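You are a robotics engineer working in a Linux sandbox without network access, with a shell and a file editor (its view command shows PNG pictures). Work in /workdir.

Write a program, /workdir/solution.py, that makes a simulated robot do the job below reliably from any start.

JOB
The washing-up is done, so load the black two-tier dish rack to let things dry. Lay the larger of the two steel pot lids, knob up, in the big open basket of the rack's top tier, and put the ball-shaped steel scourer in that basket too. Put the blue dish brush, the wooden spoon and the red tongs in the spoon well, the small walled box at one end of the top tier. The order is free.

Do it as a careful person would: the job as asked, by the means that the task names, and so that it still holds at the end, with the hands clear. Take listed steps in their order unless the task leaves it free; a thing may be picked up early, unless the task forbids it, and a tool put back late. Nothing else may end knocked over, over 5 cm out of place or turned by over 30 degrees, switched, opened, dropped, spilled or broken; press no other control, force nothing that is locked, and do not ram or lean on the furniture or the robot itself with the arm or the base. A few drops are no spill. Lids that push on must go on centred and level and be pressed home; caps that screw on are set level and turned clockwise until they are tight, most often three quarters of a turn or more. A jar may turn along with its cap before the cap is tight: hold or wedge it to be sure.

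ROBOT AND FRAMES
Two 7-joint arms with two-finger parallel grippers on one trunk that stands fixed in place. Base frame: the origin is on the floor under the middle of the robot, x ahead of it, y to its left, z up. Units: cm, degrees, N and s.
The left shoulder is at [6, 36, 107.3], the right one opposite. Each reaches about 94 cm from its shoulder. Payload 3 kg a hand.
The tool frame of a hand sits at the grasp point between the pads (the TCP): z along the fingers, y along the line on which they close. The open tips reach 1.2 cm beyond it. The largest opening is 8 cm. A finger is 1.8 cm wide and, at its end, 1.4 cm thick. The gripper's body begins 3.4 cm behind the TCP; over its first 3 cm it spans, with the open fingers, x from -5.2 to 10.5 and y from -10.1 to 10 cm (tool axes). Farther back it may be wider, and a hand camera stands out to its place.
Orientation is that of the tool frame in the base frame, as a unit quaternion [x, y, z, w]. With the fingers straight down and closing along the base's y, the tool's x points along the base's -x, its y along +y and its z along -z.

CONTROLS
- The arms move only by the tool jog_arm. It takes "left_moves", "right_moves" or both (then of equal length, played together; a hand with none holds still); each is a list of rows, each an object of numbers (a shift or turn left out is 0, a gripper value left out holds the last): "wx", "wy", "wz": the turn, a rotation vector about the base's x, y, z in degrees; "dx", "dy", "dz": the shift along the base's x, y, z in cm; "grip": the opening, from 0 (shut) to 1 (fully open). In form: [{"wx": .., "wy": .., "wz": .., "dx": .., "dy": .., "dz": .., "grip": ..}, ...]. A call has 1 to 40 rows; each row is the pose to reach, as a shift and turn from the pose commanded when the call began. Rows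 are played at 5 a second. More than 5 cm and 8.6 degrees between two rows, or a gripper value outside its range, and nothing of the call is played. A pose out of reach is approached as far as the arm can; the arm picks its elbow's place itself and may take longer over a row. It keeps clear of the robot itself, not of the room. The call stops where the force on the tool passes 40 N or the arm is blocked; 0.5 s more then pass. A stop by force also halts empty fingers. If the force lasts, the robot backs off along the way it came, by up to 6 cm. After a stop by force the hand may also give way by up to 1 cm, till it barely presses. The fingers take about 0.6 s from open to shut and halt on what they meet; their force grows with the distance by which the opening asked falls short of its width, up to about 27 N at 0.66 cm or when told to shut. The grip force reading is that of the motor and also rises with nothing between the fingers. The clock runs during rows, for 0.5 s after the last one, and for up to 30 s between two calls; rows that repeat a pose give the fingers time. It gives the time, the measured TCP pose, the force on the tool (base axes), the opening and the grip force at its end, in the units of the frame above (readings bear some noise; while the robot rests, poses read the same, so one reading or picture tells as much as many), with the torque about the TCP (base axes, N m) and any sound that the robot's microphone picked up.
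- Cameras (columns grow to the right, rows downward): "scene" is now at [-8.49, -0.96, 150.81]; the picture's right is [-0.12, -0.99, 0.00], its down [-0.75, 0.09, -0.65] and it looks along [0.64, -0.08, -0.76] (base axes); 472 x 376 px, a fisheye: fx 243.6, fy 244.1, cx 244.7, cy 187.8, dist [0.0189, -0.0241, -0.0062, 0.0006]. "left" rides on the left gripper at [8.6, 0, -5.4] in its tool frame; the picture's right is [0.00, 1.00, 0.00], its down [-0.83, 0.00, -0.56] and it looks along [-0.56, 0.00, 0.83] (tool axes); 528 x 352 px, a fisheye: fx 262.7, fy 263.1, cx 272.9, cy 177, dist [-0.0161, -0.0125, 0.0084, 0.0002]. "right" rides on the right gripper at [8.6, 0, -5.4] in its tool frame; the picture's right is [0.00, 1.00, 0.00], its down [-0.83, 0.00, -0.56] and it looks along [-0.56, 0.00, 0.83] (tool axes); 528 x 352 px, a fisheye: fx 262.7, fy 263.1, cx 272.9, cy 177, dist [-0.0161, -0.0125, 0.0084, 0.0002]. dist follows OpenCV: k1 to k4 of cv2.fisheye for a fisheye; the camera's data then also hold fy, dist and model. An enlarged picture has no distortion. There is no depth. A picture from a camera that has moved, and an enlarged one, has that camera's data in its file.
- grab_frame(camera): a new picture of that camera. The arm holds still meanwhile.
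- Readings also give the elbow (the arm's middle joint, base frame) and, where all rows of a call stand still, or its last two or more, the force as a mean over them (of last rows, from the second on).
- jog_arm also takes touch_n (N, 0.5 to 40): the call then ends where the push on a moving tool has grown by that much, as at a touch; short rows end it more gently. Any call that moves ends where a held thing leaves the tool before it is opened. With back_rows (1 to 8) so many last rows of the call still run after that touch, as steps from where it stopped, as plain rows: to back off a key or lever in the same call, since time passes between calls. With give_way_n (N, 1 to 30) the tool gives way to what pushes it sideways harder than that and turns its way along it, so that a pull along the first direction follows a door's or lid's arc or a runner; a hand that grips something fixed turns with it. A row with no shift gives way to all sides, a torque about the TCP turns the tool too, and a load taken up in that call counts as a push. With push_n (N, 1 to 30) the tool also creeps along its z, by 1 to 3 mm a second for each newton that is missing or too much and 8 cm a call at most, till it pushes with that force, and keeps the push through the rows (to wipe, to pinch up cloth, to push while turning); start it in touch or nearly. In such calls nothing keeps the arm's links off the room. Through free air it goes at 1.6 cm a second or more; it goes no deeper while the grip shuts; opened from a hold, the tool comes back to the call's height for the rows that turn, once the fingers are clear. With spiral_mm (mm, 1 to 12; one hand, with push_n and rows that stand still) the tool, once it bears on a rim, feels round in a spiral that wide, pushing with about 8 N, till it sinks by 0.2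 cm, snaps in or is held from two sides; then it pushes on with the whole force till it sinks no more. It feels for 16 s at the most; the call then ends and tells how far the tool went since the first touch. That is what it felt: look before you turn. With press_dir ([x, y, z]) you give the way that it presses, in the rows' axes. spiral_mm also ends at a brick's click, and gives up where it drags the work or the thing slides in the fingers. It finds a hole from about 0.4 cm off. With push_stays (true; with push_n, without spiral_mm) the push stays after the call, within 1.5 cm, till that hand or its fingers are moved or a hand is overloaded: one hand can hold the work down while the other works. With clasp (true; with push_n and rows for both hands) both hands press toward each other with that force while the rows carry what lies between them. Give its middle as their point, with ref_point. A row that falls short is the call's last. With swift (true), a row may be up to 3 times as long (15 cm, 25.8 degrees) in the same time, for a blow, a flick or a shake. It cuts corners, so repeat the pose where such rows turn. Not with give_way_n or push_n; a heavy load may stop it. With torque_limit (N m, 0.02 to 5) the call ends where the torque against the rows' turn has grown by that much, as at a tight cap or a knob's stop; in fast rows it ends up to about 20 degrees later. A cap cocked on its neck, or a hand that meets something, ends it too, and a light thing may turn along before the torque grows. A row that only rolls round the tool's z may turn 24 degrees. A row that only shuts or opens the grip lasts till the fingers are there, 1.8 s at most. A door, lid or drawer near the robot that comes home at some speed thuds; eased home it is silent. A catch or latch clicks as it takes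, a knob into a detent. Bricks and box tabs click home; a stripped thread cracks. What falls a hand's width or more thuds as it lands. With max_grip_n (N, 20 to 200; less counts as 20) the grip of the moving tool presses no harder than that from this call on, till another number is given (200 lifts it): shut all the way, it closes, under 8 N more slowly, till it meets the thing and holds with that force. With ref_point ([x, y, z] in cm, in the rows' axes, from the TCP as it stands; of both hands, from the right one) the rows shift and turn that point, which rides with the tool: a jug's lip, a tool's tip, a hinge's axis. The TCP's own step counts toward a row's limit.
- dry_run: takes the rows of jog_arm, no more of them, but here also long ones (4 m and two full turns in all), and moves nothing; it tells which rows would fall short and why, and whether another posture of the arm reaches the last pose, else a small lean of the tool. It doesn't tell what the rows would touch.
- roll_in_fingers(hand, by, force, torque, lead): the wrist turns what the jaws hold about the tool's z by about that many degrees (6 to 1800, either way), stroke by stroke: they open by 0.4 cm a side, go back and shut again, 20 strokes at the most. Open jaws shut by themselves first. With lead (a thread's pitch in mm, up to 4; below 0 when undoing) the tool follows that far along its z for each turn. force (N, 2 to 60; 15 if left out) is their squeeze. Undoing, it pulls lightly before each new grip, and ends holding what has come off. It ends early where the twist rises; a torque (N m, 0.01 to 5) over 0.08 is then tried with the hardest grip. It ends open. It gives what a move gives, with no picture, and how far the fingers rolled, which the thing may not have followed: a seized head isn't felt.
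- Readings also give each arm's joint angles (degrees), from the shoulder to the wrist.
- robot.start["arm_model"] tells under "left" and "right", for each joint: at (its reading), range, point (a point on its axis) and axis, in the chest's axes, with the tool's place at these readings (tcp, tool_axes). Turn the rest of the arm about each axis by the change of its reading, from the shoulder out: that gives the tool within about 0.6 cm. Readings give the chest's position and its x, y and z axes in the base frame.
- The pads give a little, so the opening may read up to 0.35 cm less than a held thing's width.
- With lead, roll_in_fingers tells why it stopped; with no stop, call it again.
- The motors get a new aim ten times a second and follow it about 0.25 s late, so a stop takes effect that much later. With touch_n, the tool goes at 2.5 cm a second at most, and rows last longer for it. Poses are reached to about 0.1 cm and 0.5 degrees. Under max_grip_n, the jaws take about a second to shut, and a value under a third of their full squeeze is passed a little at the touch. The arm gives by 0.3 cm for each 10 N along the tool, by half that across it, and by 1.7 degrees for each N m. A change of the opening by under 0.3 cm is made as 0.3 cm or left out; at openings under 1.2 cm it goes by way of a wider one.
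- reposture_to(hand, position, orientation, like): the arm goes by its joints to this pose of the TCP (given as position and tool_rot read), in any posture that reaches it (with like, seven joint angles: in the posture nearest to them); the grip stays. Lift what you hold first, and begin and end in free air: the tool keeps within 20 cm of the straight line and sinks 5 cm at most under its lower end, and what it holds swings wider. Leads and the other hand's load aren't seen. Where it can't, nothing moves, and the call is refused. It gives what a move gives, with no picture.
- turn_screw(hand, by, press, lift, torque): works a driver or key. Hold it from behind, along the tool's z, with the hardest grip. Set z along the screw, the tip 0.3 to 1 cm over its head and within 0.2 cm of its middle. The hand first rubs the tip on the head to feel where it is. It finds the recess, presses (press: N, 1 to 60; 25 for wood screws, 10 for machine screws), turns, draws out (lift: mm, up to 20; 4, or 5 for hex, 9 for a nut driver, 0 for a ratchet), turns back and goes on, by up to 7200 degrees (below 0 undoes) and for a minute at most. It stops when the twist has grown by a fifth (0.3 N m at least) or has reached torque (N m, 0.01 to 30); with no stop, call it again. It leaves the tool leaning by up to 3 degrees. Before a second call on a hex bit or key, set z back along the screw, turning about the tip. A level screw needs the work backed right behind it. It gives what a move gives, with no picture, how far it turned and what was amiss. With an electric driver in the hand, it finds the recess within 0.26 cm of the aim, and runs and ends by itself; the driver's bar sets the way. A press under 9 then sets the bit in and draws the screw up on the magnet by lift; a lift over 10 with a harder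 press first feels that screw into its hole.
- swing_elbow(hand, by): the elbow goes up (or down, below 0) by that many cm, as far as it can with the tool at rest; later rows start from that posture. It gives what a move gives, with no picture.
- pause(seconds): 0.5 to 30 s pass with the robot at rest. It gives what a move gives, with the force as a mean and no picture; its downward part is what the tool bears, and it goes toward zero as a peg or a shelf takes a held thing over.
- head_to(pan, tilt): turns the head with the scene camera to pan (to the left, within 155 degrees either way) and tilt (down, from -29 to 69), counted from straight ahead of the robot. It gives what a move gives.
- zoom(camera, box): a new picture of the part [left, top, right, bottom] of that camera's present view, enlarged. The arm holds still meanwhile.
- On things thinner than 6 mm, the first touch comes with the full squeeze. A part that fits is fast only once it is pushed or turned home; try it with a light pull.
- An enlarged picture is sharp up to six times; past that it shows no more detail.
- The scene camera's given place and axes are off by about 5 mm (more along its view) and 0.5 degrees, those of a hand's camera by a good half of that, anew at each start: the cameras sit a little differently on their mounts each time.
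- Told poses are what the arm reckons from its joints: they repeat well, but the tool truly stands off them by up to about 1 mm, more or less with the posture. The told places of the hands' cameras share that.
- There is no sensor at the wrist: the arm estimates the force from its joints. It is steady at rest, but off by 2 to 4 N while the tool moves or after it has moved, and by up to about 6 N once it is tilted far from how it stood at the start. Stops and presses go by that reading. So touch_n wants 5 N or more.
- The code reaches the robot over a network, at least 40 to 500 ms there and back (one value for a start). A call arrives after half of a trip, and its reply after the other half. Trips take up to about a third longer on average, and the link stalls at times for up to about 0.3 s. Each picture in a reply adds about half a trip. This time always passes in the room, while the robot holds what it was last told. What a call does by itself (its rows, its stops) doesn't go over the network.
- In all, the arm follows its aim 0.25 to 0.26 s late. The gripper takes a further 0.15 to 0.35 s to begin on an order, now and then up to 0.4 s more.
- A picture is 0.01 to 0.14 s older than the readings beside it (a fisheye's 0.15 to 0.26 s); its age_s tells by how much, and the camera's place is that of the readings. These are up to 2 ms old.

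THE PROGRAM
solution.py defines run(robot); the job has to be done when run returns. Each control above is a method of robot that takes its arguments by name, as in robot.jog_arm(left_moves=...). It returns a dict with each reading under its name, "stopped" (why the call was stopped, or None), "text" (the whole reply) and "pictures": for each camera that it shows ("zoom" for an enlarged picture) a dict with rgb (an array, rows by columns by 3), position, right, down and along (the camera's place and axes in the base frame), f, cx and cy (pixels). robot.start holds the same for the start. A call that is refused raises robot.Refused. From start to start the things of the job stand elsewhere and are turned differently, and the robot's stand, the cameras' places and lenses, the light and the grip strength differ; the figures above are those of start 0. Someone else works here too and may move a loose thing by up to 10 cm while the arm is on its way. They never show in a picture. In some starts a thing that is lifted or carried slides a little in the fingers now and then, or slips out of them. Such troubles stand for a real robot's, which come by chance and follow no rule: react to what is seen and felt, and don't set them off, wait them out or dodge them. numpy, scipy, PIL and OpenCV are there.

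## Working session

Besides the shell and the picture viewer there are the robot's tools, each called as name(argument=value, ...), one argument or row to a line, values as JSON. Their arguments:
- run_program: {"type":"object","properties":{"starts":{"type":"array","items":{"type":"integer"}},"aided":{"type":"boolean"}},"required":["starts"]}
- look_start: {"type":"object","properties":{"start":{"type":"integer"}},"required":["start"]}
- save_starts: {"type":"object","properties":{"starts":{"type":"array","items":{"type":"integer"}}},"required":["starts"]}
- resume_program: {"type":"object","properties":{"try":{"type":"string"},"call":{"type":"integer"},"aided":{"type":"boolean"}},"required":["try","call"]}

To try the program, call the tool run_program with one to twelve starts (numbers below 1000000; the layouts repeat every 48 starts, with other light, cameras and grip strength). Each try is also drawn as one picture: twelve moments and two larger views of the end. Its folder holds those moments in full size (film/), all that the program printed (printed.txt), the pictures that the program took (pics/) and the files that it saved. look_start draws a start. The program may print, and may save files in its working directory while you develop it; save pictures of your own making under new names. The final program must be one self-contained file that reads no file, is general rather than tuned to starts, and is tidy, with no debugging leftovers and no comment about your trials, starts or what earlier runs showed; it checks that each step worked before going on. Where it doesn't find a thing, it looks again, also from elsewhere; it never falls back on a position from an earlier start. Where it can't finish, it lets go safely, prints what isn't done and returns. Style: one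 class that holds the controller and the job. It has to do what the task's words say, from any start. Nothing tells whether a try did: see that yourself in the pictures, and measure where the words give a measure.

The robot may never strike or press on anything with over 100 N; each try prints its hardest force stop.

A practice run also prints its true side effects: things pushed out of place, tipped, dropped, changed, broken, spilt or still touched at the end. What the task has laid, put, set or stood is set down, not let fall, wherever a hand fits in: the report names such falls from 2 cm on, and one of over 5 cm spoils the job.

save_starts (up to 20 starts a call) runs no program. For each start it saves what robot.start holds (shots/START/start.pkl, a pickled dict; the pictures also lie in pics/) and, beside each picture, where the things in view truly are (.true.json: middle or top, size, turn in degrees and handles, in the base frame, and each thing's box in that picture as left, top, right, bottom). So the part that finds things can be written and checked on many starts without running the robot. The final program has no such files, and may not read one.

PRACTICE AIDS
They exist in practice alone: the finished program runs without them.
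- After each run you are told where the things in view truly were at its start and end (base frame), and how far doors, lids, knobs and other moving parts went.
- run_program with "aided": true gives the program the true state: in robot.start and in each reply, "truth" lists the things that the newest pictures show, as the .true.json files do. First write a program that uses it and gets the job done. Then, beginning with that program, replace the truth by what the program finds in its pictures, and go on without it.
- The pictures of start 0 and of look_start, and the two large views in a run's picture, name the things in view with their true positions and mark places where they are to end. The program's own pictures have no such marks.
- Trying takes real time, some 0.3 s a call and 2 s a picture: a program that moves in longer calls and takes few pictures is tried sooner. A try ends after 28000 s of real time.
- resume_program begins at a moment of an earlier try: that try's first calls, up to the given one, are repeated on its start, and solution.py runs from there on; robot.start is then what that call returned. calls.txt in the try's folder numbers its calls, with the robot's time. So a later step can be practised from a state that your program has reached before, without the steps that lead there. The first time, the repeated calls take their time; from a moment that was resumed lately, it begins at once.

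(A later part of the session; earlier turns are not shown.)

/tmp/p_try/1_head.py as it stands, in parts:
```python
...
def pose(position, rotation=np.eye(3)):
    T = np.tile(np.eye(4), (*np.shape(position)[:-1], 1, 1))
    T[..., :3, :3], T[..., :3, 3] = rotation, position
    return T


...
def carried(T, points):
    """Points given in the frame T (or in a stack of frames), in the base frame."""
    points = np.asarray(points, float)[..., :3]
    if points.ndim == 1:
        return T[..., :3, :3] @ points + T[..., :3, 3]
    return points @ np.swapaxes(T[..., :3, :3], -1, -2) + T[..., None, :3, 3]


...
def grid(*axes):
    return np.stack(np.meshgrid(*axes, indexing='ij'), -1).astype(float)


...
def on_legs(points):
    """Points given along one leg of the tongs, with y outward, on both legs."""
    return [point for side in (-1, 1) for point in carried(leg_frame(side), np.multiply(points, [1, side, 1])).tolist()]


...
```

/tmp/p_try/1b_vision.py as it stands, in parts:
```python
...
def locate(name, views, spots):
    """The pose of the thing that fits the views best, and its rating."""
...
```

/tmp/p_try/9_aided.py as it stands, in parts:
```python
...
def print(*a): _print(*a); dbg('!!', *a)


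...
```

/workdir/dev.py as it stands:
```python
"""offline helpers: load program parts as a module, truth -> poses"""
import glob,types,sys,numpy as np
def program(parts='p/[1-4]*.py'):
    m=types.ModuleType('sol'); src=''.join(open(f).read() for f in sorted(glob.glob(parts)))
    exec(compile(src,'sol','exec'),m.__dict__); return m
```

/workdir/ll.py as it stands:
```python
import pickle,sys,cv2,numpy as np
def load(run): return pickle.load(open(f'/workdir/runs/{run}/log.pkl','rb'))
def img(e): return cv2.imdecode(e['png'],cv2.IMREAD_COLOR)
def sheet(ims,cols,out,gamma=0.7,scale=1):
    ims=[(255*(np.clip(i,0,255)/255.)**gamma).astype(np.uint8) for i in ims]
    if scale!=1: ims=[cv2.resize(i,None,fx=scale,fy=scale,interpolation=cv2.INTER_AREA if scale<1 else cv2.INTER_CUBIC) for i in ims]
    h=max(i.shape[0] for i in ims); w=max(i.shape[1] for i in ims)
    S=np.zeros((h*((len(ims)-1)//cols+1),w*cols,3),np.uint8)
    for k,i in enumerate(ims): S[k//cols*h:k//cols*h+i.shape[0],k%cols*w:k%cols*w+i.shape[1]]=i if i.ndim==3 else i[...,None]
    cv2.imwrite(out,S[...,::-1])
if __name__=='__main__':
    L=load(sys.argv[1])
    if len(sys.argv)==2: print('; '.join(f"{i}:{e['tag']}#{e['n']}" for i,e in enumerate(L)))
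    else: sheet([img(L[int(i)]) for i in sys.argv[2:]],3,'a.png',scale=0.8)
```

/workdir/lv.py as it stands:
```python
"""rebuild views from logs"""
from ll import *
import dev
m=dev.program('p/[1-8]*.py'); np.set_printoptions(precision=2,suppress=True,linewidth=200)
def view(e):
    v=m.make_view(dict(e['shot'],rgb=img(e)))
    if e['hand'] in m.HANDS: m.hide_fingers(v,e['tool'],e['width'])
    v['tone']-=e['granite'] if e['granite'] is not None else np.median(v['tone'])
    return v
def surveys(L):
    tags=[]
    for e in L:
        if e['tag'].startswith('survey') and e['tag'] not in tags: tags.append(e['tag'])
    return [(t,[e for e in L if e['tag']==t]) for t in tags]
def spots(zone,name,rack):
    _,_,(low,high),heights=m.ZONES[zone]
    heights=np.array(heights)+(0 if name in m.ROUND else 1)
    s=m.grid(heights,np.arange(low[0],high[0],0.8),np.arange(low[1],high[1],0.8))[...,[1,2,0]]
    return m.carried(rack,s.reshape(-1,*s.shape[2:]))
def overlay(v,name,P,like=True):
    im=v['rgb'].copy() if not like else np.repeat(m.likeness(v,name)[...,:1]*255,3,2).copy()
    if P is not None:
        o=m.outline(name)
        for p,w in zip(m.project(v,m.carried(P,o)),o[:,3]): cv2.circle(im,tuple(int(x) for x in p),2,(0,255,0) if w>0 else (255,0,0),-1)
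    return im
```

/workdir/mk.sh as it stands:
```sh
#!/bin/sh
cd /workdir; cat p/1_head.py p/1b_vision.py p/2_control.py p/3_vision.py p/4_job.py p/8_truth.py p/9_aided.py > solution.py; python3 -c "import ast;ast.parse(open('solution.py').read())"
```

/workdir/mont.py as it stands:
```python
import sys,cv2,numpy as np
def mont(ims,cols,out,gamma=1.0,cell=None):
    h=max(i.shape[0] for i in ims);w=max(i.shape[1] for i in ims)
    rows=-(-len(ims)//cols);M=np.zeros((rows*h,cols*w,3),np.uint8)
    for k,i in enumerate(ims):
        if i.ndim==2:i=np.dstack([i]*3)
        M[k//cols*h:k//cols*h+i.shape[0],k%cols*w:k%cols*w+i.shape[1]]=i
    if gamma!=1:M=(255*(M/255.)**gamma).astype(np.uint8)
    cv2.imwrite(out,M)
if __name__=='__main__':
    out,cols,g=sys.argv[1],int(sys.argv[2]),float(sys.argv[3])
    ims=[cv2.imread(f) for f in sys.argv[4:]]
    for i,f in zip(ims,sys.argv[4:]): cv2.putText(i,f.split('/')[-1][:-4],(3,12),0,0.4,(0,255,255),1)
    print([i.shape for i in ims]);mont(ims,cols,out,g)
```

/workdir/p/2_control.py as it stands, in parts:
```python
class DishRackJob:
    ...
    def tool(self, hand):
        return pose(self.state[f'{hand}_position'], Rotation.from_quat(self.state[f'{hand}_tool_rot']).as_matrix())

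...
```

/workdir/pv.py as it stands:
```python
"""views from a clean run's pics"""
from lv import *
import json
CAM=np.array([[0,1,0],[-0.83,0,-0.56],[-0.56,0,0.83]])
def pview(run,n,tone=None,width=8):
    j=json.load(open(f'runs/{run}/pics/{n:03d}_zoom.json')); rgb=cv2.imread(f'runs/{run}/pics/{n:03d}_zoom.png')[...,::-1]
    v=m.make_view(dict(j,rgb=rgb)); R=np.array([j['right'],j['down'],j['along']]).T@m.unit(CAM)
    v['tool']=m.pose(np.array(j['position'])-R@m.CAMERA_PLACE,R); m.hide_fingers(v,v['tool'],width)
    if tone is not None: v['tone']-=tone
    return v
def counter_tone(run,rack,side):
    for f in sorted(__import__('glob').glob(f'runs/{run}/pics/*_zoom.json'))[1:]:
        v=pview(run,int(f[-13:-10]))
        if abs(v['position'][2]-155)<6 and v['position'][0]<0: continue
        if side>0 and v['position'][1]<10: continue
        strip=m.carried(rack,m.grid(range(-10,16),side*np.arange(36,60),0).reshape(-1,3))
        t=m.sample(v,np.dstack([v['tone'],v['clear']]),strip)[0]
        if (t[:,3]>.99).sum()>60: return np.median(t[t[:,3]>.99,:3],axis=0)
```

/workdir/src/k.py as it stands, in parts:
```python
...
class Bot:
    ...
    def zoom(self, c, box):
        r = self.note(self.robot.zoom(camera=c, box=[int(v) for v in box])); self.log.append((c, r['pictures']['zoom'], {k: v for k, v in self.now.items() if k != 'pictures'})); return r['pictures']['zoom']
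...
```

run_program(
  starts=[1024,1025,1026,1027,1028,1029,1030,1031,1032,1033,1034,1035],
)

```text
start 1024: the program ran to its end; ended at 499 s after 241 calls; force stops 0; side effects: none; picture: runs/039_start1024/film.png
truly, at the start (base frame, cm): large steel lid middle [58.9, 11.6, 88.9], turned 86.0 degrees; dish rack top basket top [64.4, -36.5, 103.6], turned -180.0 degrees; steel scourer middle [71.8, 32.8, 87.7], turned 73.0 degrees; dish brush middle [81.0, 26.0, 88.0], turned -88.0 degrees; dish rack spoon well top [59.0, -14.8, 103.6], turned -180.0 degrees; wooden spoon middle [62.8, 43.8, 86.8], turned 4.0 degrees; tongs middle [66.8, -62.3, 87.5], turned -178.0 degrees
truly, at the end (base frame, cm): large steel lid middle [62.5, -32.8, 110.9], turned 42.0 degrees; dish rack top basket top [64.3, -36.5, 103.6], turned -180.0 degrees; steel scourer middle [64.4, -46.6, 105.3], turned -3.0 degrees; dish brush middle [56.8, -11.7, 112.2], turned -80.0 degrees; dish rack spoon well top [58.9, -14.8, 103.6], turned -180.0 degrees; wooden spoon middle [53.3, -9.6, 112.9], turned -79.0 degrees; tongs middle [60.2, -9.8, 113.0], turned 95.0 degrees; dish rack middle [62.5, -29.4, 99.7], turned -180.0 degrees
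truly, parts that move: kettle lid turns from 0 (shut) to 82 (open) degrees: -0 at the start, -0 to -0 on the way, -0 at the end; kitchen scale tare button slides from 0 (shut) to 2 (open) mm: -0 at the start, -0 to -0 on the way, -0 at the end; kettle switch turns from 0 (shut) to 14 (open) degrees: 0 at the start, 0 to 0 on the way, 0 at the end; top drawer slides from 0 (shut) to 515 (open) mm: -0 at the start, -0 to -0 on the way, -0 at the end; right low cupboard door turns from 0 (shut) to 108 (open) degrees: 0 at the start, 0 to 0 on the way, 0 at the end
The rack is loaded.

start 1025: the program ran to its end; ended at 638 s after 313 calls; force stops 0; side effects: none; picture: runs/039_start1025/film.png
truly, at the start (base frame, cm): large steel lid middle [58.5, 15.6, 88.9], turned 93.0 degrees; dish rack top basket top [64.4, -31.5, 103.6], turned -180.0 degrees; steel scourer middle [67.0, 34.1, 87.7], turned -106.0 degrees; dish brush middle [84.7, 32.6, 88.0], turned 85.0 degrees; dish rack spoon well top [59.0, -9.8, 103.6], turned -180.0 degrees; wooden spoon middle [65.0, 45.0, 86.8], turned 180.0 degrees; tongs middle [65.5, -58.5, 87.5], turned 180.0 degrees
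truly, at the end (base frame, cm): large steel lid middle [64.1, -28.1, 111.2], turned 63.0 degrees; dish rack top basket top [64.3, -31.5, 103.6], turned -180.0 degrees; steel scourer middle [64.4, -41.8, 105.3], turned -179.0 degrees; dish brush middle [54.1, -7.4, 111.6], turned -57.0 degrees; dish rack spoon well top [58.9, -9.8, 103.6], turned -180.0 degrees; wooden spoon middle [55.7, -4.4, 113.0], turned -96.0 degrees; tongs middle [60.5, -5.0, 112.8], turned 94.0 degrees
truly, parts that move: kettle lid turns from 0 (shut) to 82 (open) degrees: -0 at the start, -0 to -0 on the way, -0 at the end; kettle switch turns from 0 (shut) to 14 (open) degrees: 0 at the start, 0 to 0 on the way, 0 at the end; kitchen scale tare button slides from 0 (shut) to 2 (open) mm: -0 at the start, -0 to -0 on the way, -0 at the end; top drawer slides from 0 (shut) to 515 (open) mm: -0 at the start, -0 to -0 on the way, -0 at the end; right low cupboard door turns from 0 (shut) to 108 (open) degrees: 0 at the start, 0 to 0 on the way, 0 at the end
wooden spoon: the fingers did not take it (opening 0.0 cm)
wooden spoon: it has left the fingers
The rack is loaded.

start 1026: the program ran to its end; ended at 521 s after 254 calls; force stops 0; side effects: none; picture: runs/039_start1026/film.png
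truly, at the start (base frame, cm): large steel lid middle [64.0, 9.1, 88.9], turned -169.0 degrees; dish rack top basket top [64.3, -36.5, 103.6], turned 180.0 degrees; steel scourer middle [67.7, 31.9, 87.7], turned -172.0 degrees; dish brush middle [81.0, 26.0, 88.0], turned -88.0 degrees; dish rack spoon well top [58.9, -14.8, 103.6], turned 180.0 degrees; wooden spoon middle [65.0, 40.0, 86.8], turned 180.0 degrees; tongs middle [61.1, -67.3, 87.5], turned -59.0 degrees
truly, at the end (base frame, cm): large steel lid middle [64.2, -32.8, 111.2], turned 157.0 degrees; dish rack top basket top [64.3, -36.5, 103.6], turned 180.0 degrees; steel scourer middle [64.5, -46.6, 105.3], turned 110.0 degrees; dish brush middle [55.6, -12.2, 111.6], turned -66.0 degrees; dish rack spoon well top [58.9, -14.8, 103.6], turned 180.0 degrees; wooden spoon middle [52.8, -9.7, 112.8], turned -75.0 degrees; tongs middle [59.9, -9.9, 112.9], turned 95.0 degrees; dish rack middle [62.5, -29.5, 99.7], turned 180.0 degrees
truly, parts that move: kitchen scale tare button slides from 0 (shut) to 2 (open) mm: -0 at the start, -0 to -0 on the way, -0 at the end; kettle lid turns from 0 (shut) to 82 (open) degrees: -0 at the start, -0 to -0 on the way, -0 at the end; kettle switch turns from 0 (shut) to 14 (open) degrees: 0 at the start, 0 to 0 on the way, 0 at the end; top drawer slides from 0 (shut) to 515 (open) mm: -0 at the start, -0 to -0 on the way, -0 at the end; right low cupboard door turns from 0 (shut) to 108 (open) degrees: 0 at the start, 0 to 0 on the way, 0 at the end
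wooden spoon: it has left the fingers
The rack is loaded.

start 1027: the program ran to its end; ended at 477 s after 243 calls; force stops 0; side effects: none; picture: runs/039_start1027/film.png
truly, at the start (base frame, cm): large steel lid middle [59.3, 16.6, 88.9], turned 79.0 degrees; dish rack top basket top [64.3, -31.5, 103.6], turned 180.0 degrees; steel scourer middle [58.7, 35.9, 87.7], turned 30.0 degrees; dish brush middle [81.0, 31.0, 88.0], turned -88.0 degrees; dish rack spoon well top [58.9, -9.8, 103.6], turned 180.0 degrees; wooden spoon middle [65.0, 45.0, 86.8], turned 180.0 degrees; tongs middle [64.1, -55.9, 87.5], turned 173.0 degrees; dish rack middle [62.5, -24.5, 99.7], turned 180.0 degrees
truly, at the end (base frame, cm): large steel lid middle [63.9, -28.1, 111.2], turned 49.0 degrees; dish rack top basket top [64.3, -31.5, 103.6], turned 180.0 degrees; steel scourer middle [64.3, -42.1, 105.6], turned -46.0 degrees; dish brush middle [57.1, -6.6, 112.0], turned -77.0 degrees; dish rack spoon well top [58.9, -9.8, 103.6], turned 180.0 degrees; wooden spoon middle [53.9, -4.4, 113.1], turned -81.0 degrees; tongs middle [60.5, -5.1, 112.8], turned 96.0 degrees
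truly, parts that move: kettle lid turns from 0 (shut) to 82 (open) degrees: -0 at the start, -0 to -0 on the way, -0 at the end; kitchen scale tare button slides from 0 (shut) to 2 (open) mm: -0 at the start, -0 to -0 on the way, -0 at the end; kettle switch turns from 0 (shut) to 14 (open) degrees: 0 at the start, 0 to 0 on the way, 0 at the end; top drawer slides from 0 (shut) to 515 (open) mm: -0 at the start, -0 to -0 on the way, -0 at the end; right low cupboard door turns from 0 (shut) to 108 (open) degrees: 0 at the start, 0 to 0 on the way, 0 at the end
The rack is loaded.

start 1028: the program ran to its end; ended at 485 s after 218 calls; force stops 0; side effects: none; picture: runs/039_start1028/film.png
truly, at the start (base frame, cm): large steel lid middle [61.8, 13.2, 88.9], turned -168.0 degrees; dish rack top basket top [64.4, -31.5, 103.6], turned -180.0 degrees; steel scourer middle [62.7, 36.4, 87.7], turned 168.0 degrees; dish brush middle [81.0, 31.0, 88.0], turned -88.0 degrees; dish rack spoon well top [59.0, -9.8, 103.6], turned -180.0 degrees; wooden spoon middle [61.2, 46.5, 86.8], turned 2.0 degrees; tongs middle [68.9, -59.0, 87.5], turned -178.0 degrees; dish rack middle [62.5, -24.4, 99.7], turned -180.0 degrees
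truly, at the end (base frame, cm): large steel lid middle [64.3, -28.2, 111.1], turned 162.0 degrees; dish rack top basket top [64.3, -31.5, 103.6], turned -180.0 degrees; steel scourer middle [64.4, -42.0, 105.5], turned 85.0 degrees; dish brush middle [57.8, -7.3, 113.3], turned -85.0 degrees; dish rack spoon well top [58.9, -9.8, 103.6], turned -180.0 degrees; wooden spoon middle [55.7, -4.4, 113.0], turned -96.0 degrees; tongs middle [60.4, -5.0, 112.9], turned 94.0 degrees
truly, parts that move: kettle lid turns from 0 (shut) to 82 (open) degrees: -0 at the start, -0 to -0 on the way, -0 at the end; kitchen scale tare button slides from 0 (shut) to 2 (open) mm: -0 at the start, -0 to -0 on the way, -0 at the end; kettle switch turns from 0 (shut) to 14 (open) degrees: 0 at the start, 0 to 0 on the way, 0 at the end; top drawer slides from 0 (shut) to 515 (open) mm: -0 at the start, -0 to -0 on the way, -0 at the end; right low cupboard door turns from 0 (shut) to 108 (open) degrees: 0 at the start, 0 to 0 on the way, 0 at the end
The rack is loaded.

start 1029: the program ran to its end; ended at 421 s after 230 calls; force stops 0; side effects: none; picture: runs/039_start1029/film.png
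truly, at the start (base frame, cm): large steel lid middle [60.5, 18.7, 88.9], turned -153.0 degrees; dish rack top basket top [64.4, -31.5, 103.6], turned -180.0 degrees; steel scourer middle [58.4, 52.7, 87.7], turned -1.0 degrees; dish brush middle [81.0, 31.0, 88.0], turned -88.0 degrees; dish rack spoon well top [59.0, -9.8, 103.6], turned -180.0 degrees; wooden spoon middle [61.4, 41.8, 86.8], turned 167.0 degrees; tongs middle [59.2, -61.6, 87.5], turned -146.0 degrees; dish rack middle [62.5, -24.4, 99.7], turned -180.0 degrees
truly, at the end (base frame, cm): large steel lid middle [63.9, -28.4, 111.2], turned 162.0 degrees; dish rack top basket top [64.3, -31.5, 103.6], turned -180.0 degrees; steel scourer middle [64.4, -42.3, 105.6], turned -76.0 degrees; dish brush middle [57.6, -7.1, 112.9], turned -81.0 degrees; dish rack spoon well top [58.9, -9.8, 103.6], turned -180.0 degrees; wooden spoon middle [55.7, -4.4, 113.0], turned -97.0 degrees; tongs middle [60.4, -5.0, 112.9], turned 93.0 degrees
truly, parts that move: kettle lid turns from 0 (shut) to 82 (open) degrees: -0 at the start, -0 to -0 on the way, -0 at the end; kitchen scale tare button slides from 0 (shut) to 2 (open) mm: -0 at the start, -0 to -0 on the way, -0 at the end; kettle switch turns from 0 (shut) to 14 (open) degrees: 0 at the start, 0 to 0 on the way, 0 at the end; top drawer slides from 0 (shut) to 515 (open) mm: -0 at the start, -0 to -0 on the way, -0 at the end; induction plate heat dial turns from 210 (shut) to 0 (open) degrees: 210 at the start, 210 to 210 on the way, 210 at the end; right low cupboard door turns from 0 (shut) to 108 (open) degrees: 0 at the start, 0 to 0 on the way, 0 at the end
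The rack is loaded.

start 1030: the program ran to its end; ended at 544 s after 281 calls; force stops 0; side effects: none; picture: runs/039_start1030/film.png
truly, at the start (base frame, cm): large steel lid middle [62.5, 17.1, 88.9], turned 7.0 degrees; dish rack top basket top [64.4, -31.5, 103.6], turned -180.0 degrees; steel scourer middle [62.3, 35.8, 87.7], turned -35.0 degrees; dish brush middle [81.0, 31.0, 88.0], turned -88.0 degrees; dish rack spoon well top [59.0, -9.8, 103.6], turned -180.0 degrees; wooden spoon middle [65.0, 45.0, 86.8], turned 180.0 degrees; tongs middle [67.7, -57.0, 87.5], turned 9.0 degrees; dish rack middle [62.5, -24.4, 99.7], turned -180.0 degrees
truly, at the end (base frame, cm): large steel lid middle [64.0, -27.7, 111.2], turned -23.0 degrees; dish rack top basket top [64.3, -31.5, 103.6], turned -180.0 degrees; steel scourer middle [64.5, -41.5, 105.3], turned -106.0 degrees; dish brush middle [58.3, -6.4, 112.1], turned -84.0 degrees; dish rack spoon well top [58.9, -9.8, 103.6], turned -180.0 degrees; wooden spoon middle [55.2, -4.5, 113.0], turned -90.0 degrees; tongs middle [60.6, -4.9, 113.0], turned 93.0 degrees
truly, parts that move: kettle lid turns from 0 (shut) to 82 (open) degrees: -0 at the start, -0 to -0 on the way, -0 at the end; kitchen scale tare button slides from 0 (shut) to 2 (open) mm: -0 at the start, -0 to -0 on the way, -0 at the end; kettle switch turns from 0 (shut) to 14 (open) degrees: 0 at the start, 0 to 0 on the way, 0 at the end; top drawer slides from 0 (shut) to 515 (open) mm: -0 at the start, -0 to -0 on the way, -0 at the end; right low cupboard door turns from 0 (shut) to 108 (open) degrees: 0 at the start, 0 to 0 on the way, 0 at the end
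wooden spoon: the left hand met something on its way
The rack is loaded.

start 1031: the program ran to its end; ended at 590 s after 299 calls; force stops 0; side effects: none; picture: runs/039_start1031/film.png
truly, at the start (base frame, cm): large steel lid middle [59.1, 16.8, 88.9], turned -178.0 degrees; dish rack top basket top [64.3, -31.5, 103.6], turned 180.0 degrees; steel scourer middle [58.3, 36.2, 87.7], turned -148.0 degrees; dish brush middle [81.0, 31.0, 88.0], turned -88.0 degrees; dish rack spoon well top [58.9, -9.8, 103.6], turned 180.0 degrees; wooden spoon middle [65.0, 45.0, 86.8], turned 180.0 degrees; tongs middle [63.0, -53.4, 87.5], turned -177.0 degrees; dish rack middle [62.5, -24.5, 99.7], turned 180.0 degrees
truly, at the end (base frame, cm): large steel lid middle [63.7, -28.1, 111.2], turned 152.0 degrees; dish rack top basket top [64.3, -31.5, 103.6], turned 180.0 degrees; steel scourer middle [64.5, -41.6, 105.3], turned 143.0 degrees; dish brush middle [57.9, -7.0, 112.9], turned -84.0 degrees; dish rack spoon well top [58.9, -9.8, 103.6], turned 180.0 degrees; wooden spoon middle [55.8, -4.3, 113.1], turned -96.0 degrees; tongs middle [60.2, -5.0, 112.9], turned 93.0 degrees
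truly, parts that move: kitchen scale tare button slides from 0 (shut) to 2 (open) mm: -0 at the start, -0 to -0 on the way, -0 at the end; kettle lid turns from 0 (shut) to 82 (open) degrees: -0 at the start, -0 to -0 on the way, -0 at the end; kettle switch turns from 0 (shut) to 14 (open) degrees: 0 at the start, 0 to 0 on the way, 0 at the end; top drawer slides from 0 (shut) to 515 (open) mm: -0 at the start, -0 to -0 on the way, -0 at the end; right low cupboard door turns from 0 (shut) to 108 (open) degrees: 0 at the start, 0 to 0 on the way, 0 at the end
large lid: it is no longer where it was seen
dish brush: the left hand met something on its way
The rack is loaded.

start 1032: the program ran to its end; ended at 814 s after 421 calls; force stops 0; side effects: none; picture: runs/039_start1032/film.png
truly, at the start (base frame, cm): large steel lid middle [64.1, 8.5, 88.9], turned -177.0 degrees; dish rack top basket top [64.4, -36.5, 103.6], turned -180.0 degrees; steel scourer middle [66.9, 29.6, 87.7], turned -30.0 degrees; dish brush middle [81.0, 26.0, 88.0], turned -88.0 degrees; dish rack spoon well top [59.0, -14.8, 103.6], turned -180.0 degrees; wooden spoon middle [65.0, 40.0, 86.8], turned 180.0 degrees; tongs middle [68.6, -58.0, 87.5], turned -175.0 degrees; dish rack middle [62.5, -29.4, 99.7], turned -180.0 degrees
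truly, at the end (base frame, cm): large steel lid middle [63.6, -33.2, 111.2], turned 153.0 degrees; dish rack top basket top [64.3, -36.5, 103.6], turned -180.0 degrees; steel scourer middle [64.5, -47.3, 105.6], turned -105.0 degrees; dish brush middle [55.7, -12.2, 111.6], turned -67.0 degrees; dish rack spoon well top [58.9, -14.8, 103.6], turned -180.0 degrees; wooden spoon middle [52.5, -9.8, 112.7], turned -75.0 degrees; tongs middle [63.5, -9.8, 113.0], turned 96.0 degrees; dish rack middle [62.5, -29.5, 99.7], turned -180.0 degrees
truly, parts that move: kettle lid turns from 0 (shut) to 82 (open) degrees: -0 at the start, -0 to -0 on the way, -0 at the end; kitchen scale tare button slides from 0 (shut) to 2 (open) mm: -0 at the start, -0 to -0 on the way, -0 at the end; kettle switch turns from 0 (shut) to 14 (open) degrees: 0 at the start, 0 to 0 on the way, 0 at the end; top drawer slides from 0 (shut) to 515 (open) mm: -0 at the start, -0 to -0 on the way, -0 at the end; right low cupboard door turns from 0 (shut) to 108 (open) degrees: 0 at the start, 0 to 0 on the way, 0 at the end
dish brush: it has shifted in the fingers
dish brush: it has shifted in the fingers
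dish brush: it has shifted in the fingers
dish brush: it has shifted in the fingers
The rack is loaded.

start 1033: the program ran to its end; ended at 437 s after 244 calls; force stops 0; side effects: none; picture: runs/039_start1033/film.png
truly, at the start (base frame, cm): large steel lid middle [58.1, 15.0, 88.9], turned 93.0 degrees; dish rack top basket top [64.4, -31.5, 103.6], turned -180.0 degrees; steel scourer middle [63.1, 36.2, 87.7], turned 74.0 degrees; dish brush middle [81.0, 31.0, 88.0], turned -88.0 degrees; dish rack spoon well top [59.0, -9.8, 103.6], turned -180.0 degrees; wooden spoon middle [65.0, 45.0, 86.8], turned 180.0 degrees; tongs middle [66.1, -57.2, 87.5], turned -170.0 degrees; dish rack middle [62.5, -24.4, 99.7], turned -180.0 degrees
truly, at the end (base frame, cm): large steel lid middle [63.8, -28.2, 111.2], turned 63.0 degrees; dish rack top basket top [64.3, -31.5, 103.6], turned -180.0 degrees; steel scourer middle [64.4, -41.7, 105.3], turned 0.0 degrees; dish brush middle [56.5, -7.1, 113.1], turned -81.0 degrees; dish rack spoon well top [58.9, -9.8, 103.6], turned -180.0 degrees; wooden spoon middle [55.5, -4.4, 113.1], turned -94.0 degrees; tongs middle [59.6, -5.0, 112.9], turned 93.0 degrees
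truly, parts that move: kettle lid turns from 0 (shut) to 82 (open) degrees: -0 at the start, -0 to -0 on the way, -0 at the end; kitchen scale tare button slides from 0 (shut) to 2 (open) mm: -0 at the start, -0 to -0 on the way, -0 at the end; kettle switch turns from 0 (shut) to 14 (open) degrees: 0 at the start, 0 to 0 on the way, 0 at the end; top drawer slides from 0 (shut) to 515 (open) mm: -0 at the start, -0 to -0 on the way, -0 at the end; right low cupboard door turns from 0 (shut) to 108 (open) degrees: 0 at the start, 0 to 0 on the way, 0 at the end
The rack is loaded.

start 1034: the program ran to its end; ended at 426 s after 225 calls; force stops 0; side effects: none; picture: runs/039_start1034/film.png
truly, at the start (base frame, cm): large steel lid middle [60.1, 12.6, 88.9], turned -180.0 degrees; dish rack top basket top [64.3, -31.5, 103.6], turned 180.0 degrees; steel scourer middle [65.2, 33.9, 87.7], turned 104.0 degrees; dish brush middle [81.0, 31.0, 88.0], turned -88.0 degrees; dish rack spoon well top [58.9, -9.8, 103.6], turned 180.0 degrees; wooden spoon middle [65.0, 45.0, 86.8], turned 180.0 degrees; tongs middle [69.4, -55.9, 87.5], turned 0.0 degrees
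truly, at the end (base frame, cm): large steel lid middle [64.3, -28.6, 111.1], turned 146.0 degrees; dish rack top basket top [64.4, -31.6, 103.6], turned -180.0 degrees; steel scourer middle [64.4, -42.5, 105.6], turned 49.0 degrees; dish brush middle [58.0, -7.1, 112.8], turned -84.0 degrees; dish rack spoon well top [59.0, -10.0, 103.6], turned -180.0 degrees; wooden spoon middle [55.6, -4.4, 113.2], turned -95.0 degrees; tongs middle [60.2, -5.0, 112.9], turned 93.0 degrees
truly, parts that move: kettle lid turns from 0 (shut) to 82 (open) degrees: -0 at the start, -0 to -0 on the way, -0 at the end; kettle switch turns from 0 (shut) to 14 (open) degrees: 0 at the start, 0 to 0 on the way, 0 at the end; kitchen scale tare button slides from 0 (shut) to 2 (open) mm: -0 at the start, -0 to -0 on the way, -0 at the end; top drawer slides from 0 (shut) to 515 (open) mm: -0 at the start, -0 to -0 on the way, -0 at the end; right low cupboard door turns from 0 (shut) to 108 (open) degrees: 0 at the start, 0 to 0 on the way, 0 at the end
The rack is loaded.

start 1035: the program ran to its end; ended at 468 s after 227 calls; force stops 0; side effects: none; picture: runs/039_start1035/film.png
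truly, at the start (base frame, cm): large steel lid middle [64.0, 17.0, 88.9], turned 180.0 degrees; dish rack top basket top [64.3, -31.5, 103.6], turned 180.0 degrees; steel scourer middle [69.5, 34.7, 87.7], turned 46.0 degrees; dish brush middle [81.0, 31.0, 88.0], turned -88.0 degrees; dish rack spoon well top [58.9, -9.8, 103.6], turned 180.0 degrees; wooden spoon middle [65.0, 45.0, 86.8], turned 180.0 degrees; tongs middle [64.6, -55.9, 87.5], turned -168.0 degrees
truly, at the end (base frame, cm): large steel lid middle [64.2, -28.4, 111.1], turned 149.0 degrees; dish rack top basket top [64.3, -31.5, 103.6], turned 180.0 degrees; steel scourer middle [64.4, -41.9, 105.3], turned -29.0 degrees; dish brush middle [58.1, -7.0, 112.9], turned -83.0 degrees; dish rack spoon well top [58.9, -9.8, 103.6], turned 180.0 degrees; wooden spoon middle [56.1, -4.3, 113.2], turned -95.0 degrees; tongs middle [60.4, -5.0, 112.9], turned 94.0 degrees
truly, parts that move: kettle lid turns from 0 (shut) to 82 (open) degrees: -0 at the start, -0 to -0 on the way, -0 at the end; kitchen scale tare button slides from 0 (shut) to 2 (open) mm: -0 at the start, -0 to -0 on the way, -0 at the end; kettle switch turns from 0 (shut) to 14 (open) degrees: 0 at the start, 0 to 0 on the way, 0 at the end; top drawer slides from 0 (shut) to 515 (open) mm: -0 at the start, -0 to -0 on the way, -0 at the end; right low cupboard door turns from 0 (shut) to 108 (open) degrees: 0 at the start, 0 to 0 on the way, 0 at the end
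The rack is loaded.
```

```bash
cd /workdir; python3 - <<'E'
import cv2,json,glob
from mont import mont
fs=sorted(glob.glob('runs/039_start1032/pics/*zoom.json'))
sc=[f for f in fs if json.load(open(f))['position'][0]<0][1:]
print([f[-13:-10] for f in sc])
ims=[]
for f in sc[-6:]+fs[-4:][1:4:2]:
    i=cv2.imread(f[:-4]+'png'); h=i.shape[0]
    if f in sc: i=i[int(.15*h):int(.75*h),int(.15*h):int(.75*h)]
    else: i=i[int(.2*h):int(.8*h),int(.3*h):int(.9*h)]
    i=cv2.resize(i,(420,420),interpolation=cv2.INTER_AREA); cv2.putText(i,f[-13:-10],(3,16),0,0.6,(0,0,255),1); ims.append(i)
mont(ims,4,'a.png',0.7)
E
```

```text
['161', '245', '286', '329', '372', '414', '456']
```

View /workdir/a.png

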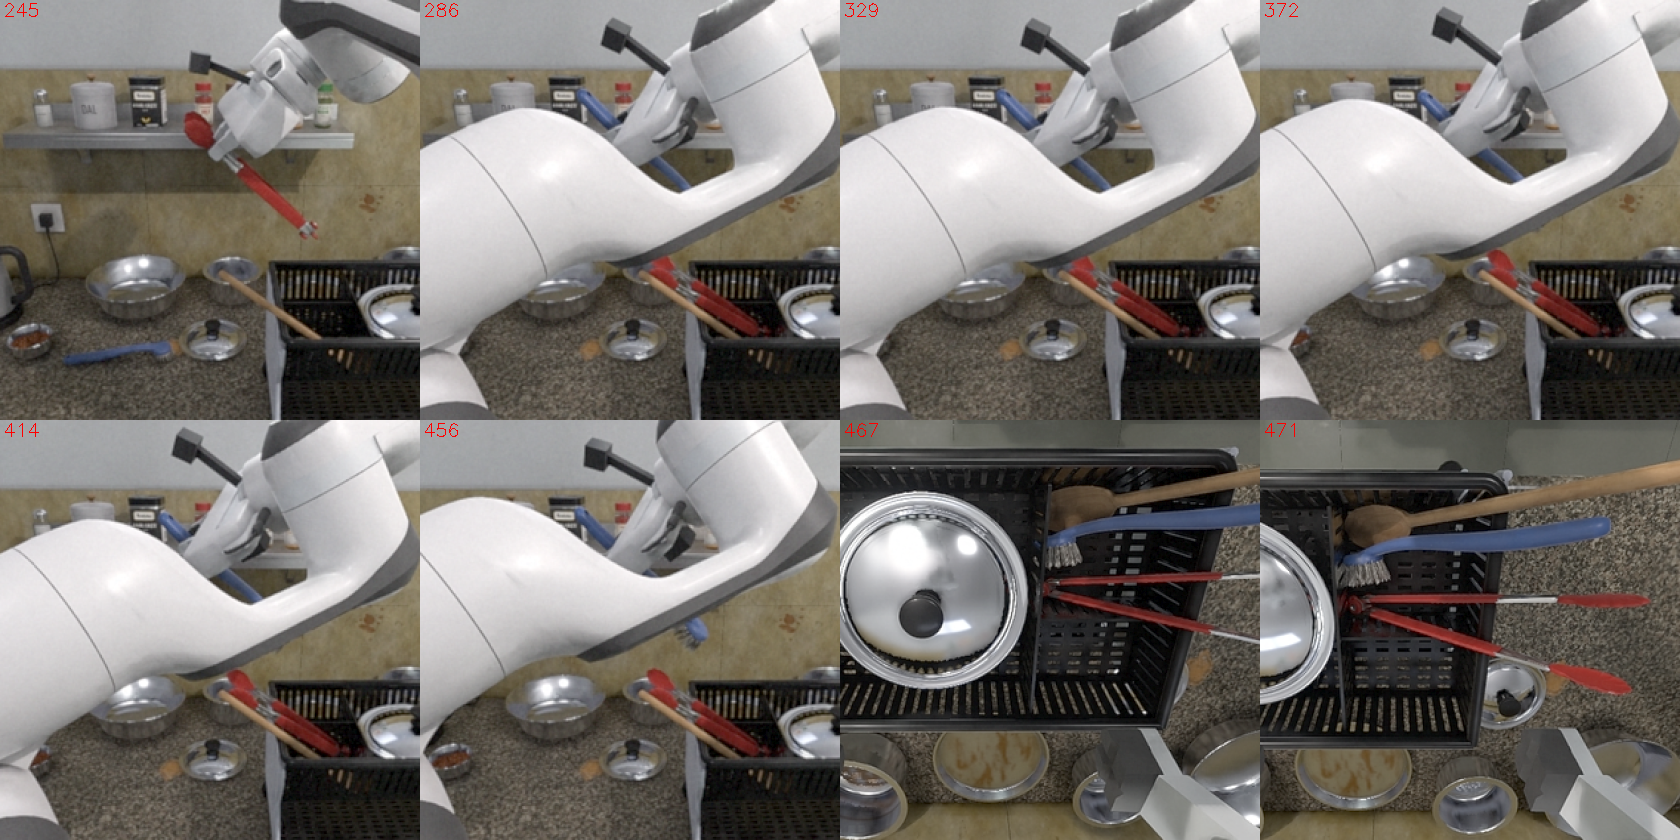

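```bash
cd /workdir; python3 - <<'E'
import cv2,json,glob
from mont import mont
fs=sorted(glob.glob('runs/039_start1032/pics/*zoom.json'))
P={f:json.load(open(f))['position'] for f in fs}
print([(f[-13:-10],[round(x) for x in P[f]]) for f in fs if 180<int(f[-13:-10])<290])
sel=[f for f in fs if abs(P[f][1]+20)<3 and P[f][2]>138 and P[f][0]>40 and int(f[-13:-10])>160]
print([f[-13:-10] for f in sel])
hov=[f for f in fs if P[f][2]<110 and P[f][1]<-40]
ims=[]
for f in hov+sel[:3]:
    i=cv2.imread(f[:-4]+'png'); h=i.shape[0]
    if f in sel: i=i[int(.2*h):int(.8*h),int(.3*h):int(.9*h)]
    i=cv2.resize(i,(420,420),interpolation=cv2.INTER_AREA); cv2.putText(i,f[-13:-10],(3,16),0,0.6,(0,0,255),1); ims.append(i)
mont(ims,3,'a.png',0.7)
E
```

```text
[('182', [54, -72, 128]), ('184', [59, -62, 129]), ('187', [54, -64, 130]), ('191', [58, -57, 105]), ('201', [51, -75, 129]), ('203', [54, -72, 128]), ('206', [59, -62, 129]), ('208', [53, -64, 130]), ('212', [65, -71, 99]), ('223', [52, -75, 129]), ('225', [54, -72, 128]), ('227', [59, -62, 129]), ('229', [53, -64, 130]), ('235', [58, -76, 100]), ('245', [-7, 0, 155]), ('256', [51, -43, 144]), ('258', [52, -29, 143]), ('260', [36, -14, 142]), ('262', [51, -17, 142]), ('267', [54, 14, 131]), ('269', [61, 17, 129]), ('271', [64, 38, 128]), ('273', [54, 36, 130]), ('278', [79, 40, 101]), ('286', [-7, 0, 155])]
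[]
```

View /workdir/a.png

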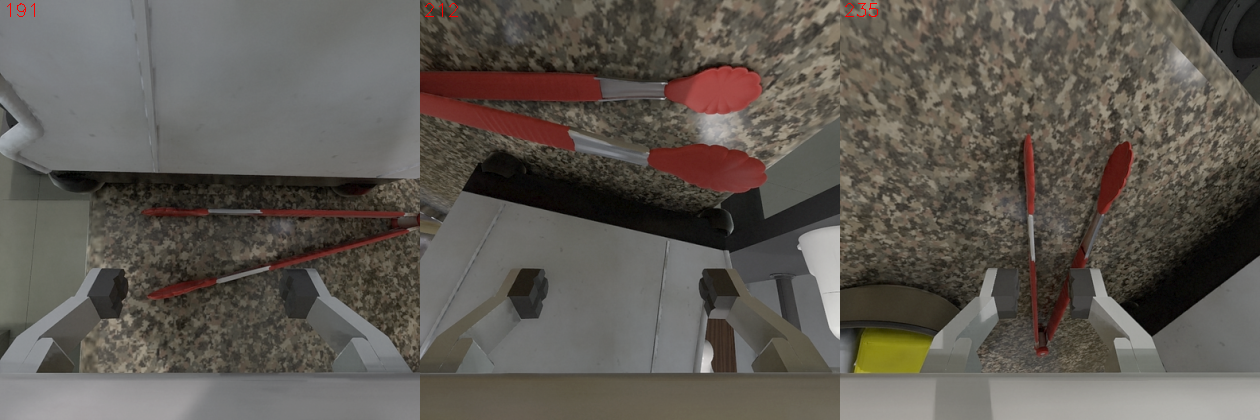

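```bash
cd /workdir; python3 - <<'E'
import cv2,json,glob
from mont import mont
ims=[]
for n in (258,262):
    i=cv2.imread(f'runs/039_start1032/pics/{n}_zoom.png'); h=i.shape[0]
    i=i[int(.2*h):int(.8*h),int(.3*h):int(.9*h)]
    i=cv2.resize(i,(420,420),interpolation=cv2.INTER_AREA); cv2.putText(i,str(n),(3,16),0,0.6,(0,0,255),1); ims.append(i)
mont(ims,2,'a.png',0.7)
E
grep -h -B4 "found tongs.*STOWED" runs/02[45]*/debug.txt | grep "plan\|STOWED" | cut -c1-150 | sed 's/.*hold/hold/; s/.*STOWED/   STOWED/' | paste - - | head -30
```

```text
hold [18.1 -2.4  0.9] z [ 0.2  0.3 -0.9] put [ 64.   -3.3 117.8] 0s	   STOWED [-3.3 20.2 27.1] 39
hold [18.1  2.4 -0.9] z [ 0.2  0.3 -0.9] put [ 64.   -3.1 117.8] 0s	   STOWED [-3.2 19.8 26.9] 38
hold [18.3 -2.4 -0.1] z [ 0.2  0.3 -0.9] put [ 58.9  -2.  116.9] 0s	   STOWED [-3.2 19.7 27. ] 39
hold [18.3  2.4 -0.1] z [ 0.3  0.3 -0.9] put [ 64.3  -7.1 116.9] 0s	   STOWED [-3.3 19.8 27. ] 38
hold [18.3  2.4 -0.4] z [ 0.1  0.2 -1. ] put [ 64.2  -2.4 117.2] 0s	   STOWED [-3.6 20.1 27.1] 39
hold [18.3  2.4 -0.7] z [-0.   0.3 -0.9] put [ 64.   -2.  117.4] 0s	   STOWED [-3.6 19.6 27. ] 38
hold [16.5 -2.2 -0. ] z [ 0.1  0.1 -1. ] put [ 69.   -4.4 116.4] 0s	   STOWED [-3.3 20.  26.9] 38
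hold [18.1  2.4 -0.9] z [ 0.2  0.3 -0.9] put [ 68.6  -3.6 118.2] 0s	   STOWED [-3.2 19.9 27. ] 38
hold [18.3  2.4 -0.4] z [ 0.1  0.2 -1. ] put [ 64.7  -2.5 117.2] 0s	   STOWED [-3.7 20.3 27. ] 38
hold [18.3 -2.4 -0.7] z [-0.   0.3 -0.9] put [ 60.   -7.2 117.4] 0s	   STOWED [-3.4 18.9 26.9] 37
hold [18.3  2.4  0. ] z [ 0.2  0.2 -1. ] put [ 59.8  -2.1 116.9] 0s	   STOWED [-3.2 20.  27.5] 33
hold [16.5  2.2 -0.7] z [ 0.1  0.3 -0.9] put [ 64.4  -8.8 116.1] 0s	   STOWED [-3.6 20.1 27.1] 39
```

View /workdir/a.png

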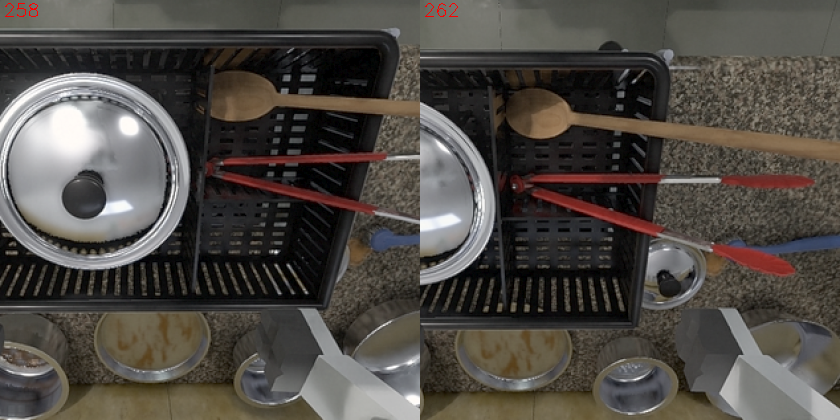

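```bash
cd /workdir; cat > v31.py <<'E'
from pv import *
import sys,glob
np.set_printoptions(precision=1,suppress=True)
for run,off in (('039_start1032',(0,-5)),('039_start1024',(0,-5)),('039_start1031',(0,0))):
    rack=m.pose([63.65+off[0],-24.85+off[1],86]); tone=counter_tone(run,rack,-1)
    ns=[int(f[-13:-10]) for f in sorted(glob.glob(f'runs/{run}/pics/*_zoom.json'))[-4:]]
    vs=[pview(run,n,tone) for n in ns]
    spots=m.grid(np.arange(19,33,2),np.arange(-20,22,.8),np.arange(-30,40,.8))[...,[1,2,0]]
    spots=m.carried(rack,spots.reshape(-1,*spots.shape[2:]))
    P,r=m.locate(m.TONGS,vs,spots); L=np.linalg.inv(rack)@P
    print(run,round(r,2),'hinge',m.carried(L,[1,0,0]),'legs at rim',m.carried(L,m.on_legs([[16,0,0]])).tolist().__repr__()[:0],m.carried(L,m.on_legs([[16,0,0]])).ravel(),'heads',m.carried(L,m.on_legs([[27,0,0]])).ravel())
E
python3 v31.py
```

```text
039_start1032 0.85 hinge [-0.5  9.  18.6] legs at rim  [ 0.4 21.  27.6 -3.8 20.9 27.2] heads [ 0.8 29.8 34.2 -6.  29.6 33.6]
039_start1024 0.84 hinge [-1.6  9.7 18.9] legs at rim  [-0.4 21.5 28.2 -4.6 21.3 28.1] heads [ 0.2 30.1 35.  -6.6 29.7 34.8]
039_start1031 0.74 hinge [-1.8  9.  19.5] legs at rim  [-0.2 21.3 28.  -4.4 21.  28.1] heads [ 0.7 30.3 34.3 -6.1 29.9 34.5]
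```

```bash
cd /workdir; ./mk.sh; grep -n zoom runs/039_start1032/calls.txt | awk '{printf "%s ",$1}' | sed 's/[0-9]*://g' | cut -c150-330; cat lv.py; ls runs/*/log.pkl | wc -l
```

```text
67 169 171 173 177 187 189 191 193 198 207 217 219 221 223 227 229 231 233 238 245 257 259 261 263 267 269 271 273 278 285 297 299 301 303 307 309 311 313 318 325 337 339 341 343 34
"""rebuild views from logs"""
from ll import *
import dev
m=dev.program('p/[1-8]*.py'); np.set_printoptions(precision=2,suppress=True,linewidth=200)
def view(e):
    v=m.make_view(dict(e['shot'],rgb=img(e)))
    if e['hand'] in m.HANDS: m.hide_fingers(v,e['tool'],e['width'])
    v['tone']-=e['granite'] if e['granite'] is not None else np.median(v['tone'])
    return v
def surveys(L):
    tags=[]
    for e in L:
        if e['tag'].startswith('survey') and e['tag'] not in tags: tags.append(e['tag'])
    return [(t,[e for e in L if e['tag']==t]) for t in tags]
def spots(zone,name,rack):
    _,_,(low,high),heights=m.ZONES[zone]
    heights=np.array(heights)+(0 if name in m.ROUND else 1)
    s=m.grid(heights,np.arange(low[0],high[0],0.8),np.arange(low[1],high[1],0.8))[...,[1,2,0]]
    return m.carried(rack,s.reshape(-1,*s.shape[2:]))
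def overlay(v,name,P,like=True):
    im=v['rgb'].copy() if not like else np.repeat(m.likeness(v,name)[...,:1]*255,3,2).copy()
    if P is not None:
        o=m.outline(name)
        for p,w in zip(m.project(v,m.carried(P,o)),o[:,3]): cv2.circle(im,tuple(int(x) for x in p),2,(0,255,0) if w>0 else (255,0,0),-1)
    return im
61
```

resume_program(
  try="039_start1032",
  call=253,
  aided=true,
)

```text
start 1032: the program ran to its end; ended at 590 s after 68 calls; force stops 0; side effects: none; picture: runs/040_start1032/film.png
truly, at the start (base frame, cm): large steel lid middle [64.1, 8.5, 88.9], turned -177.0 degrees; dish rack top basket top [64.4, -36.5, 103.6], turned -180.0 degrees; steel scourer middle [66.9, 29.6, 87.7], turned -30.0 degrees; dish brush middle [81.0, 26.0, 88.0], turned -88.0 degrees; dish rack spoon well top [59.0, -14.8, 103.6], turned -180.0 degrees; wooden spoon middle [65.0, 40.0, 86.8], turned 180.0 degrees; tongs middle [68.6, -58.0, 87.5], turned -175.0 degrees; dish rack middle [62.5, -29.4, 99.7], turned -180.0 degrees
truly, at the end (base frame, cm): large steel lid middle [63.6, -33.2, 111.2], turned 153.0 degrees; dish rack top basket top [64.3, -36.5, 103.6], turned -180.0 degrees; steel scourer middle [64.5, -47.3, 105.6], turned -105.0 degrees; dish brush middle [56.5, -11.8, 112.0], turned -75.0 degrees; dish rack spoon well top [58.9, -14.8, 103.6], turned -180.0 degrees; wooden spoon middle [53.6, -9.5, 112.9], turned -81.0 degrees; tongs middle [63.5, -9.7, 113.1], turned 96.0 degrees; dish rack middle [62.5, -29.5, 99.7], turned -180.0 degrees
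truly, parts that move: kettle lid turns from 0 (shut) to 82 (open) degrees: -0 at the start, -0 to -0 on the way, -0 at the end; kitchen scale tare button slides from 0 (shut) to 2 (open) mm: -0 at the start, -0 to -0 on the way, -0 at the end; kettle switch turns from 0 (shut) to 14 (open) degrees: 0 at the start, 0 to 0 on the way, 0 at the end; top drawer slides from 0 (shut) to 515 (open) mm: -0 at the start, -0 to -0 on the way, -0 at the end; right low cupboard door turns from 0 (shut) to 108 (open) degrees: 0 at the start, 0 to 0 on the way, 0 at the end
The rack is loaded.
```

```bash
cd /workdir; cut -c1-190 runs/040_start1032/debug.txt; cat ll.py
```

```text
#11 t=484 rack [ 63.7 -29.7  -0.2] true [ 63.6 -29.9] -180.0
#40 t=519 found large lid [-0.  -3.6 21.7] dir [-0.  0.  1.] roll 0 err [-0.  -0.2 -0.7] STOWED [-0.  -3.4 25.2] 1
#40 t=519 found scourer [  0.4 -17.7  18.3] dir [0. 0. 1.] roll 0 err [-0.4 -0.2  0.5] STOWED [  0.9 -17.5  19.6] 5
#40 t=519 found wooden spoon [-8.3 20.  27.1] dir [0.  0.8 0.6] roll 180 err [-0.1 -0.2  0.3] STOWED [-8.3 20.1 26.8] 39
#40 t=519 found tongs [-1.6 19.5 26.3] dir [-0.1  0.8  0.6] roll 0 err [ 0.1 -0.1 -0.4] STOWED [-0.2 20.1 27.1] 142
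#40 t=519 found dish brush [17.3 56.1  1.9] dir [-0.1  1.  -0.1] roll 0 err [-0.1 -0.1 -0. ]
   plan left direct m 1.0 cost 11.6 hold [19.   0.1  0.8] z [ 0.2 -0.1 -1. ] put [ 57.5  -8.2 119. ] 0s
   hover [ 0.2 -0.6  0. ] err [ 0.1 -0.7 -0. ]
   held w 2.43 foot moved [0. 0. 0.] err [ 0.1 -0.6 -0.7] err [ 0.1 -0.6 -0.7]
   #54 jog_ t=564 [57.62, -8.01, 119.42] w2.44 touch
#66 t=582 found dish brush [-7.3 18.4 25.9] dir [-0.1  0.8  0.6] roll -90 err [ 0.2  0.4 -0.1] STOWED [-7.2 17.9 26. ] 89
!! The rack is loaded.
import pickle,sys,cv2,numpy as np
def load(run): return pickle.load(open(f'/workdir/runs/{run}/log.pkl','rb'))
def img(e): return cv2.imdecode(e['png'],cv2.IMREAD_COLOR)
def sheet(ims,cols,out,gamma=0.7,scale=1):
    ims=[(255*(np.clip(i,0,255)/255.)**gamma).astype(np.uint8) for i in ims]
    if scale!=1: ims=[cv2.resize(i,None,fx=scale,fy=scale,interpolation=cv2.INTER_AREA if scale<1 else cv2.INTER_CUBIC) for i in ims]
    h=max(i.shape[0] for i in ims); w=max(i.shape[1] for i in ims)
    S=np.zeros((h*((len(ims)-1)//cols+1),w*cols,3),np.uint8)
    for k,i in enumerate(ims): S[k//cols*h:k//cols*h+i.shape[0],k%cols*w:k%cols*w+i.shape[1]]=i if i.ndim==3 else i[...,None]
    cv2.imwrite(out,S[...,::-1])
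if __name__=='__main__':
    L=load(sys.argv[1])
    if len(sys.argv)==2: print('; '.join(f"{i}:{e['tag']}#{e['n']}" for i,e in enumerate(L)))
    else: sheet([img(L[int(i)]) for i in sys.argv[2:]],3,'a.png',scale=0.8)
```

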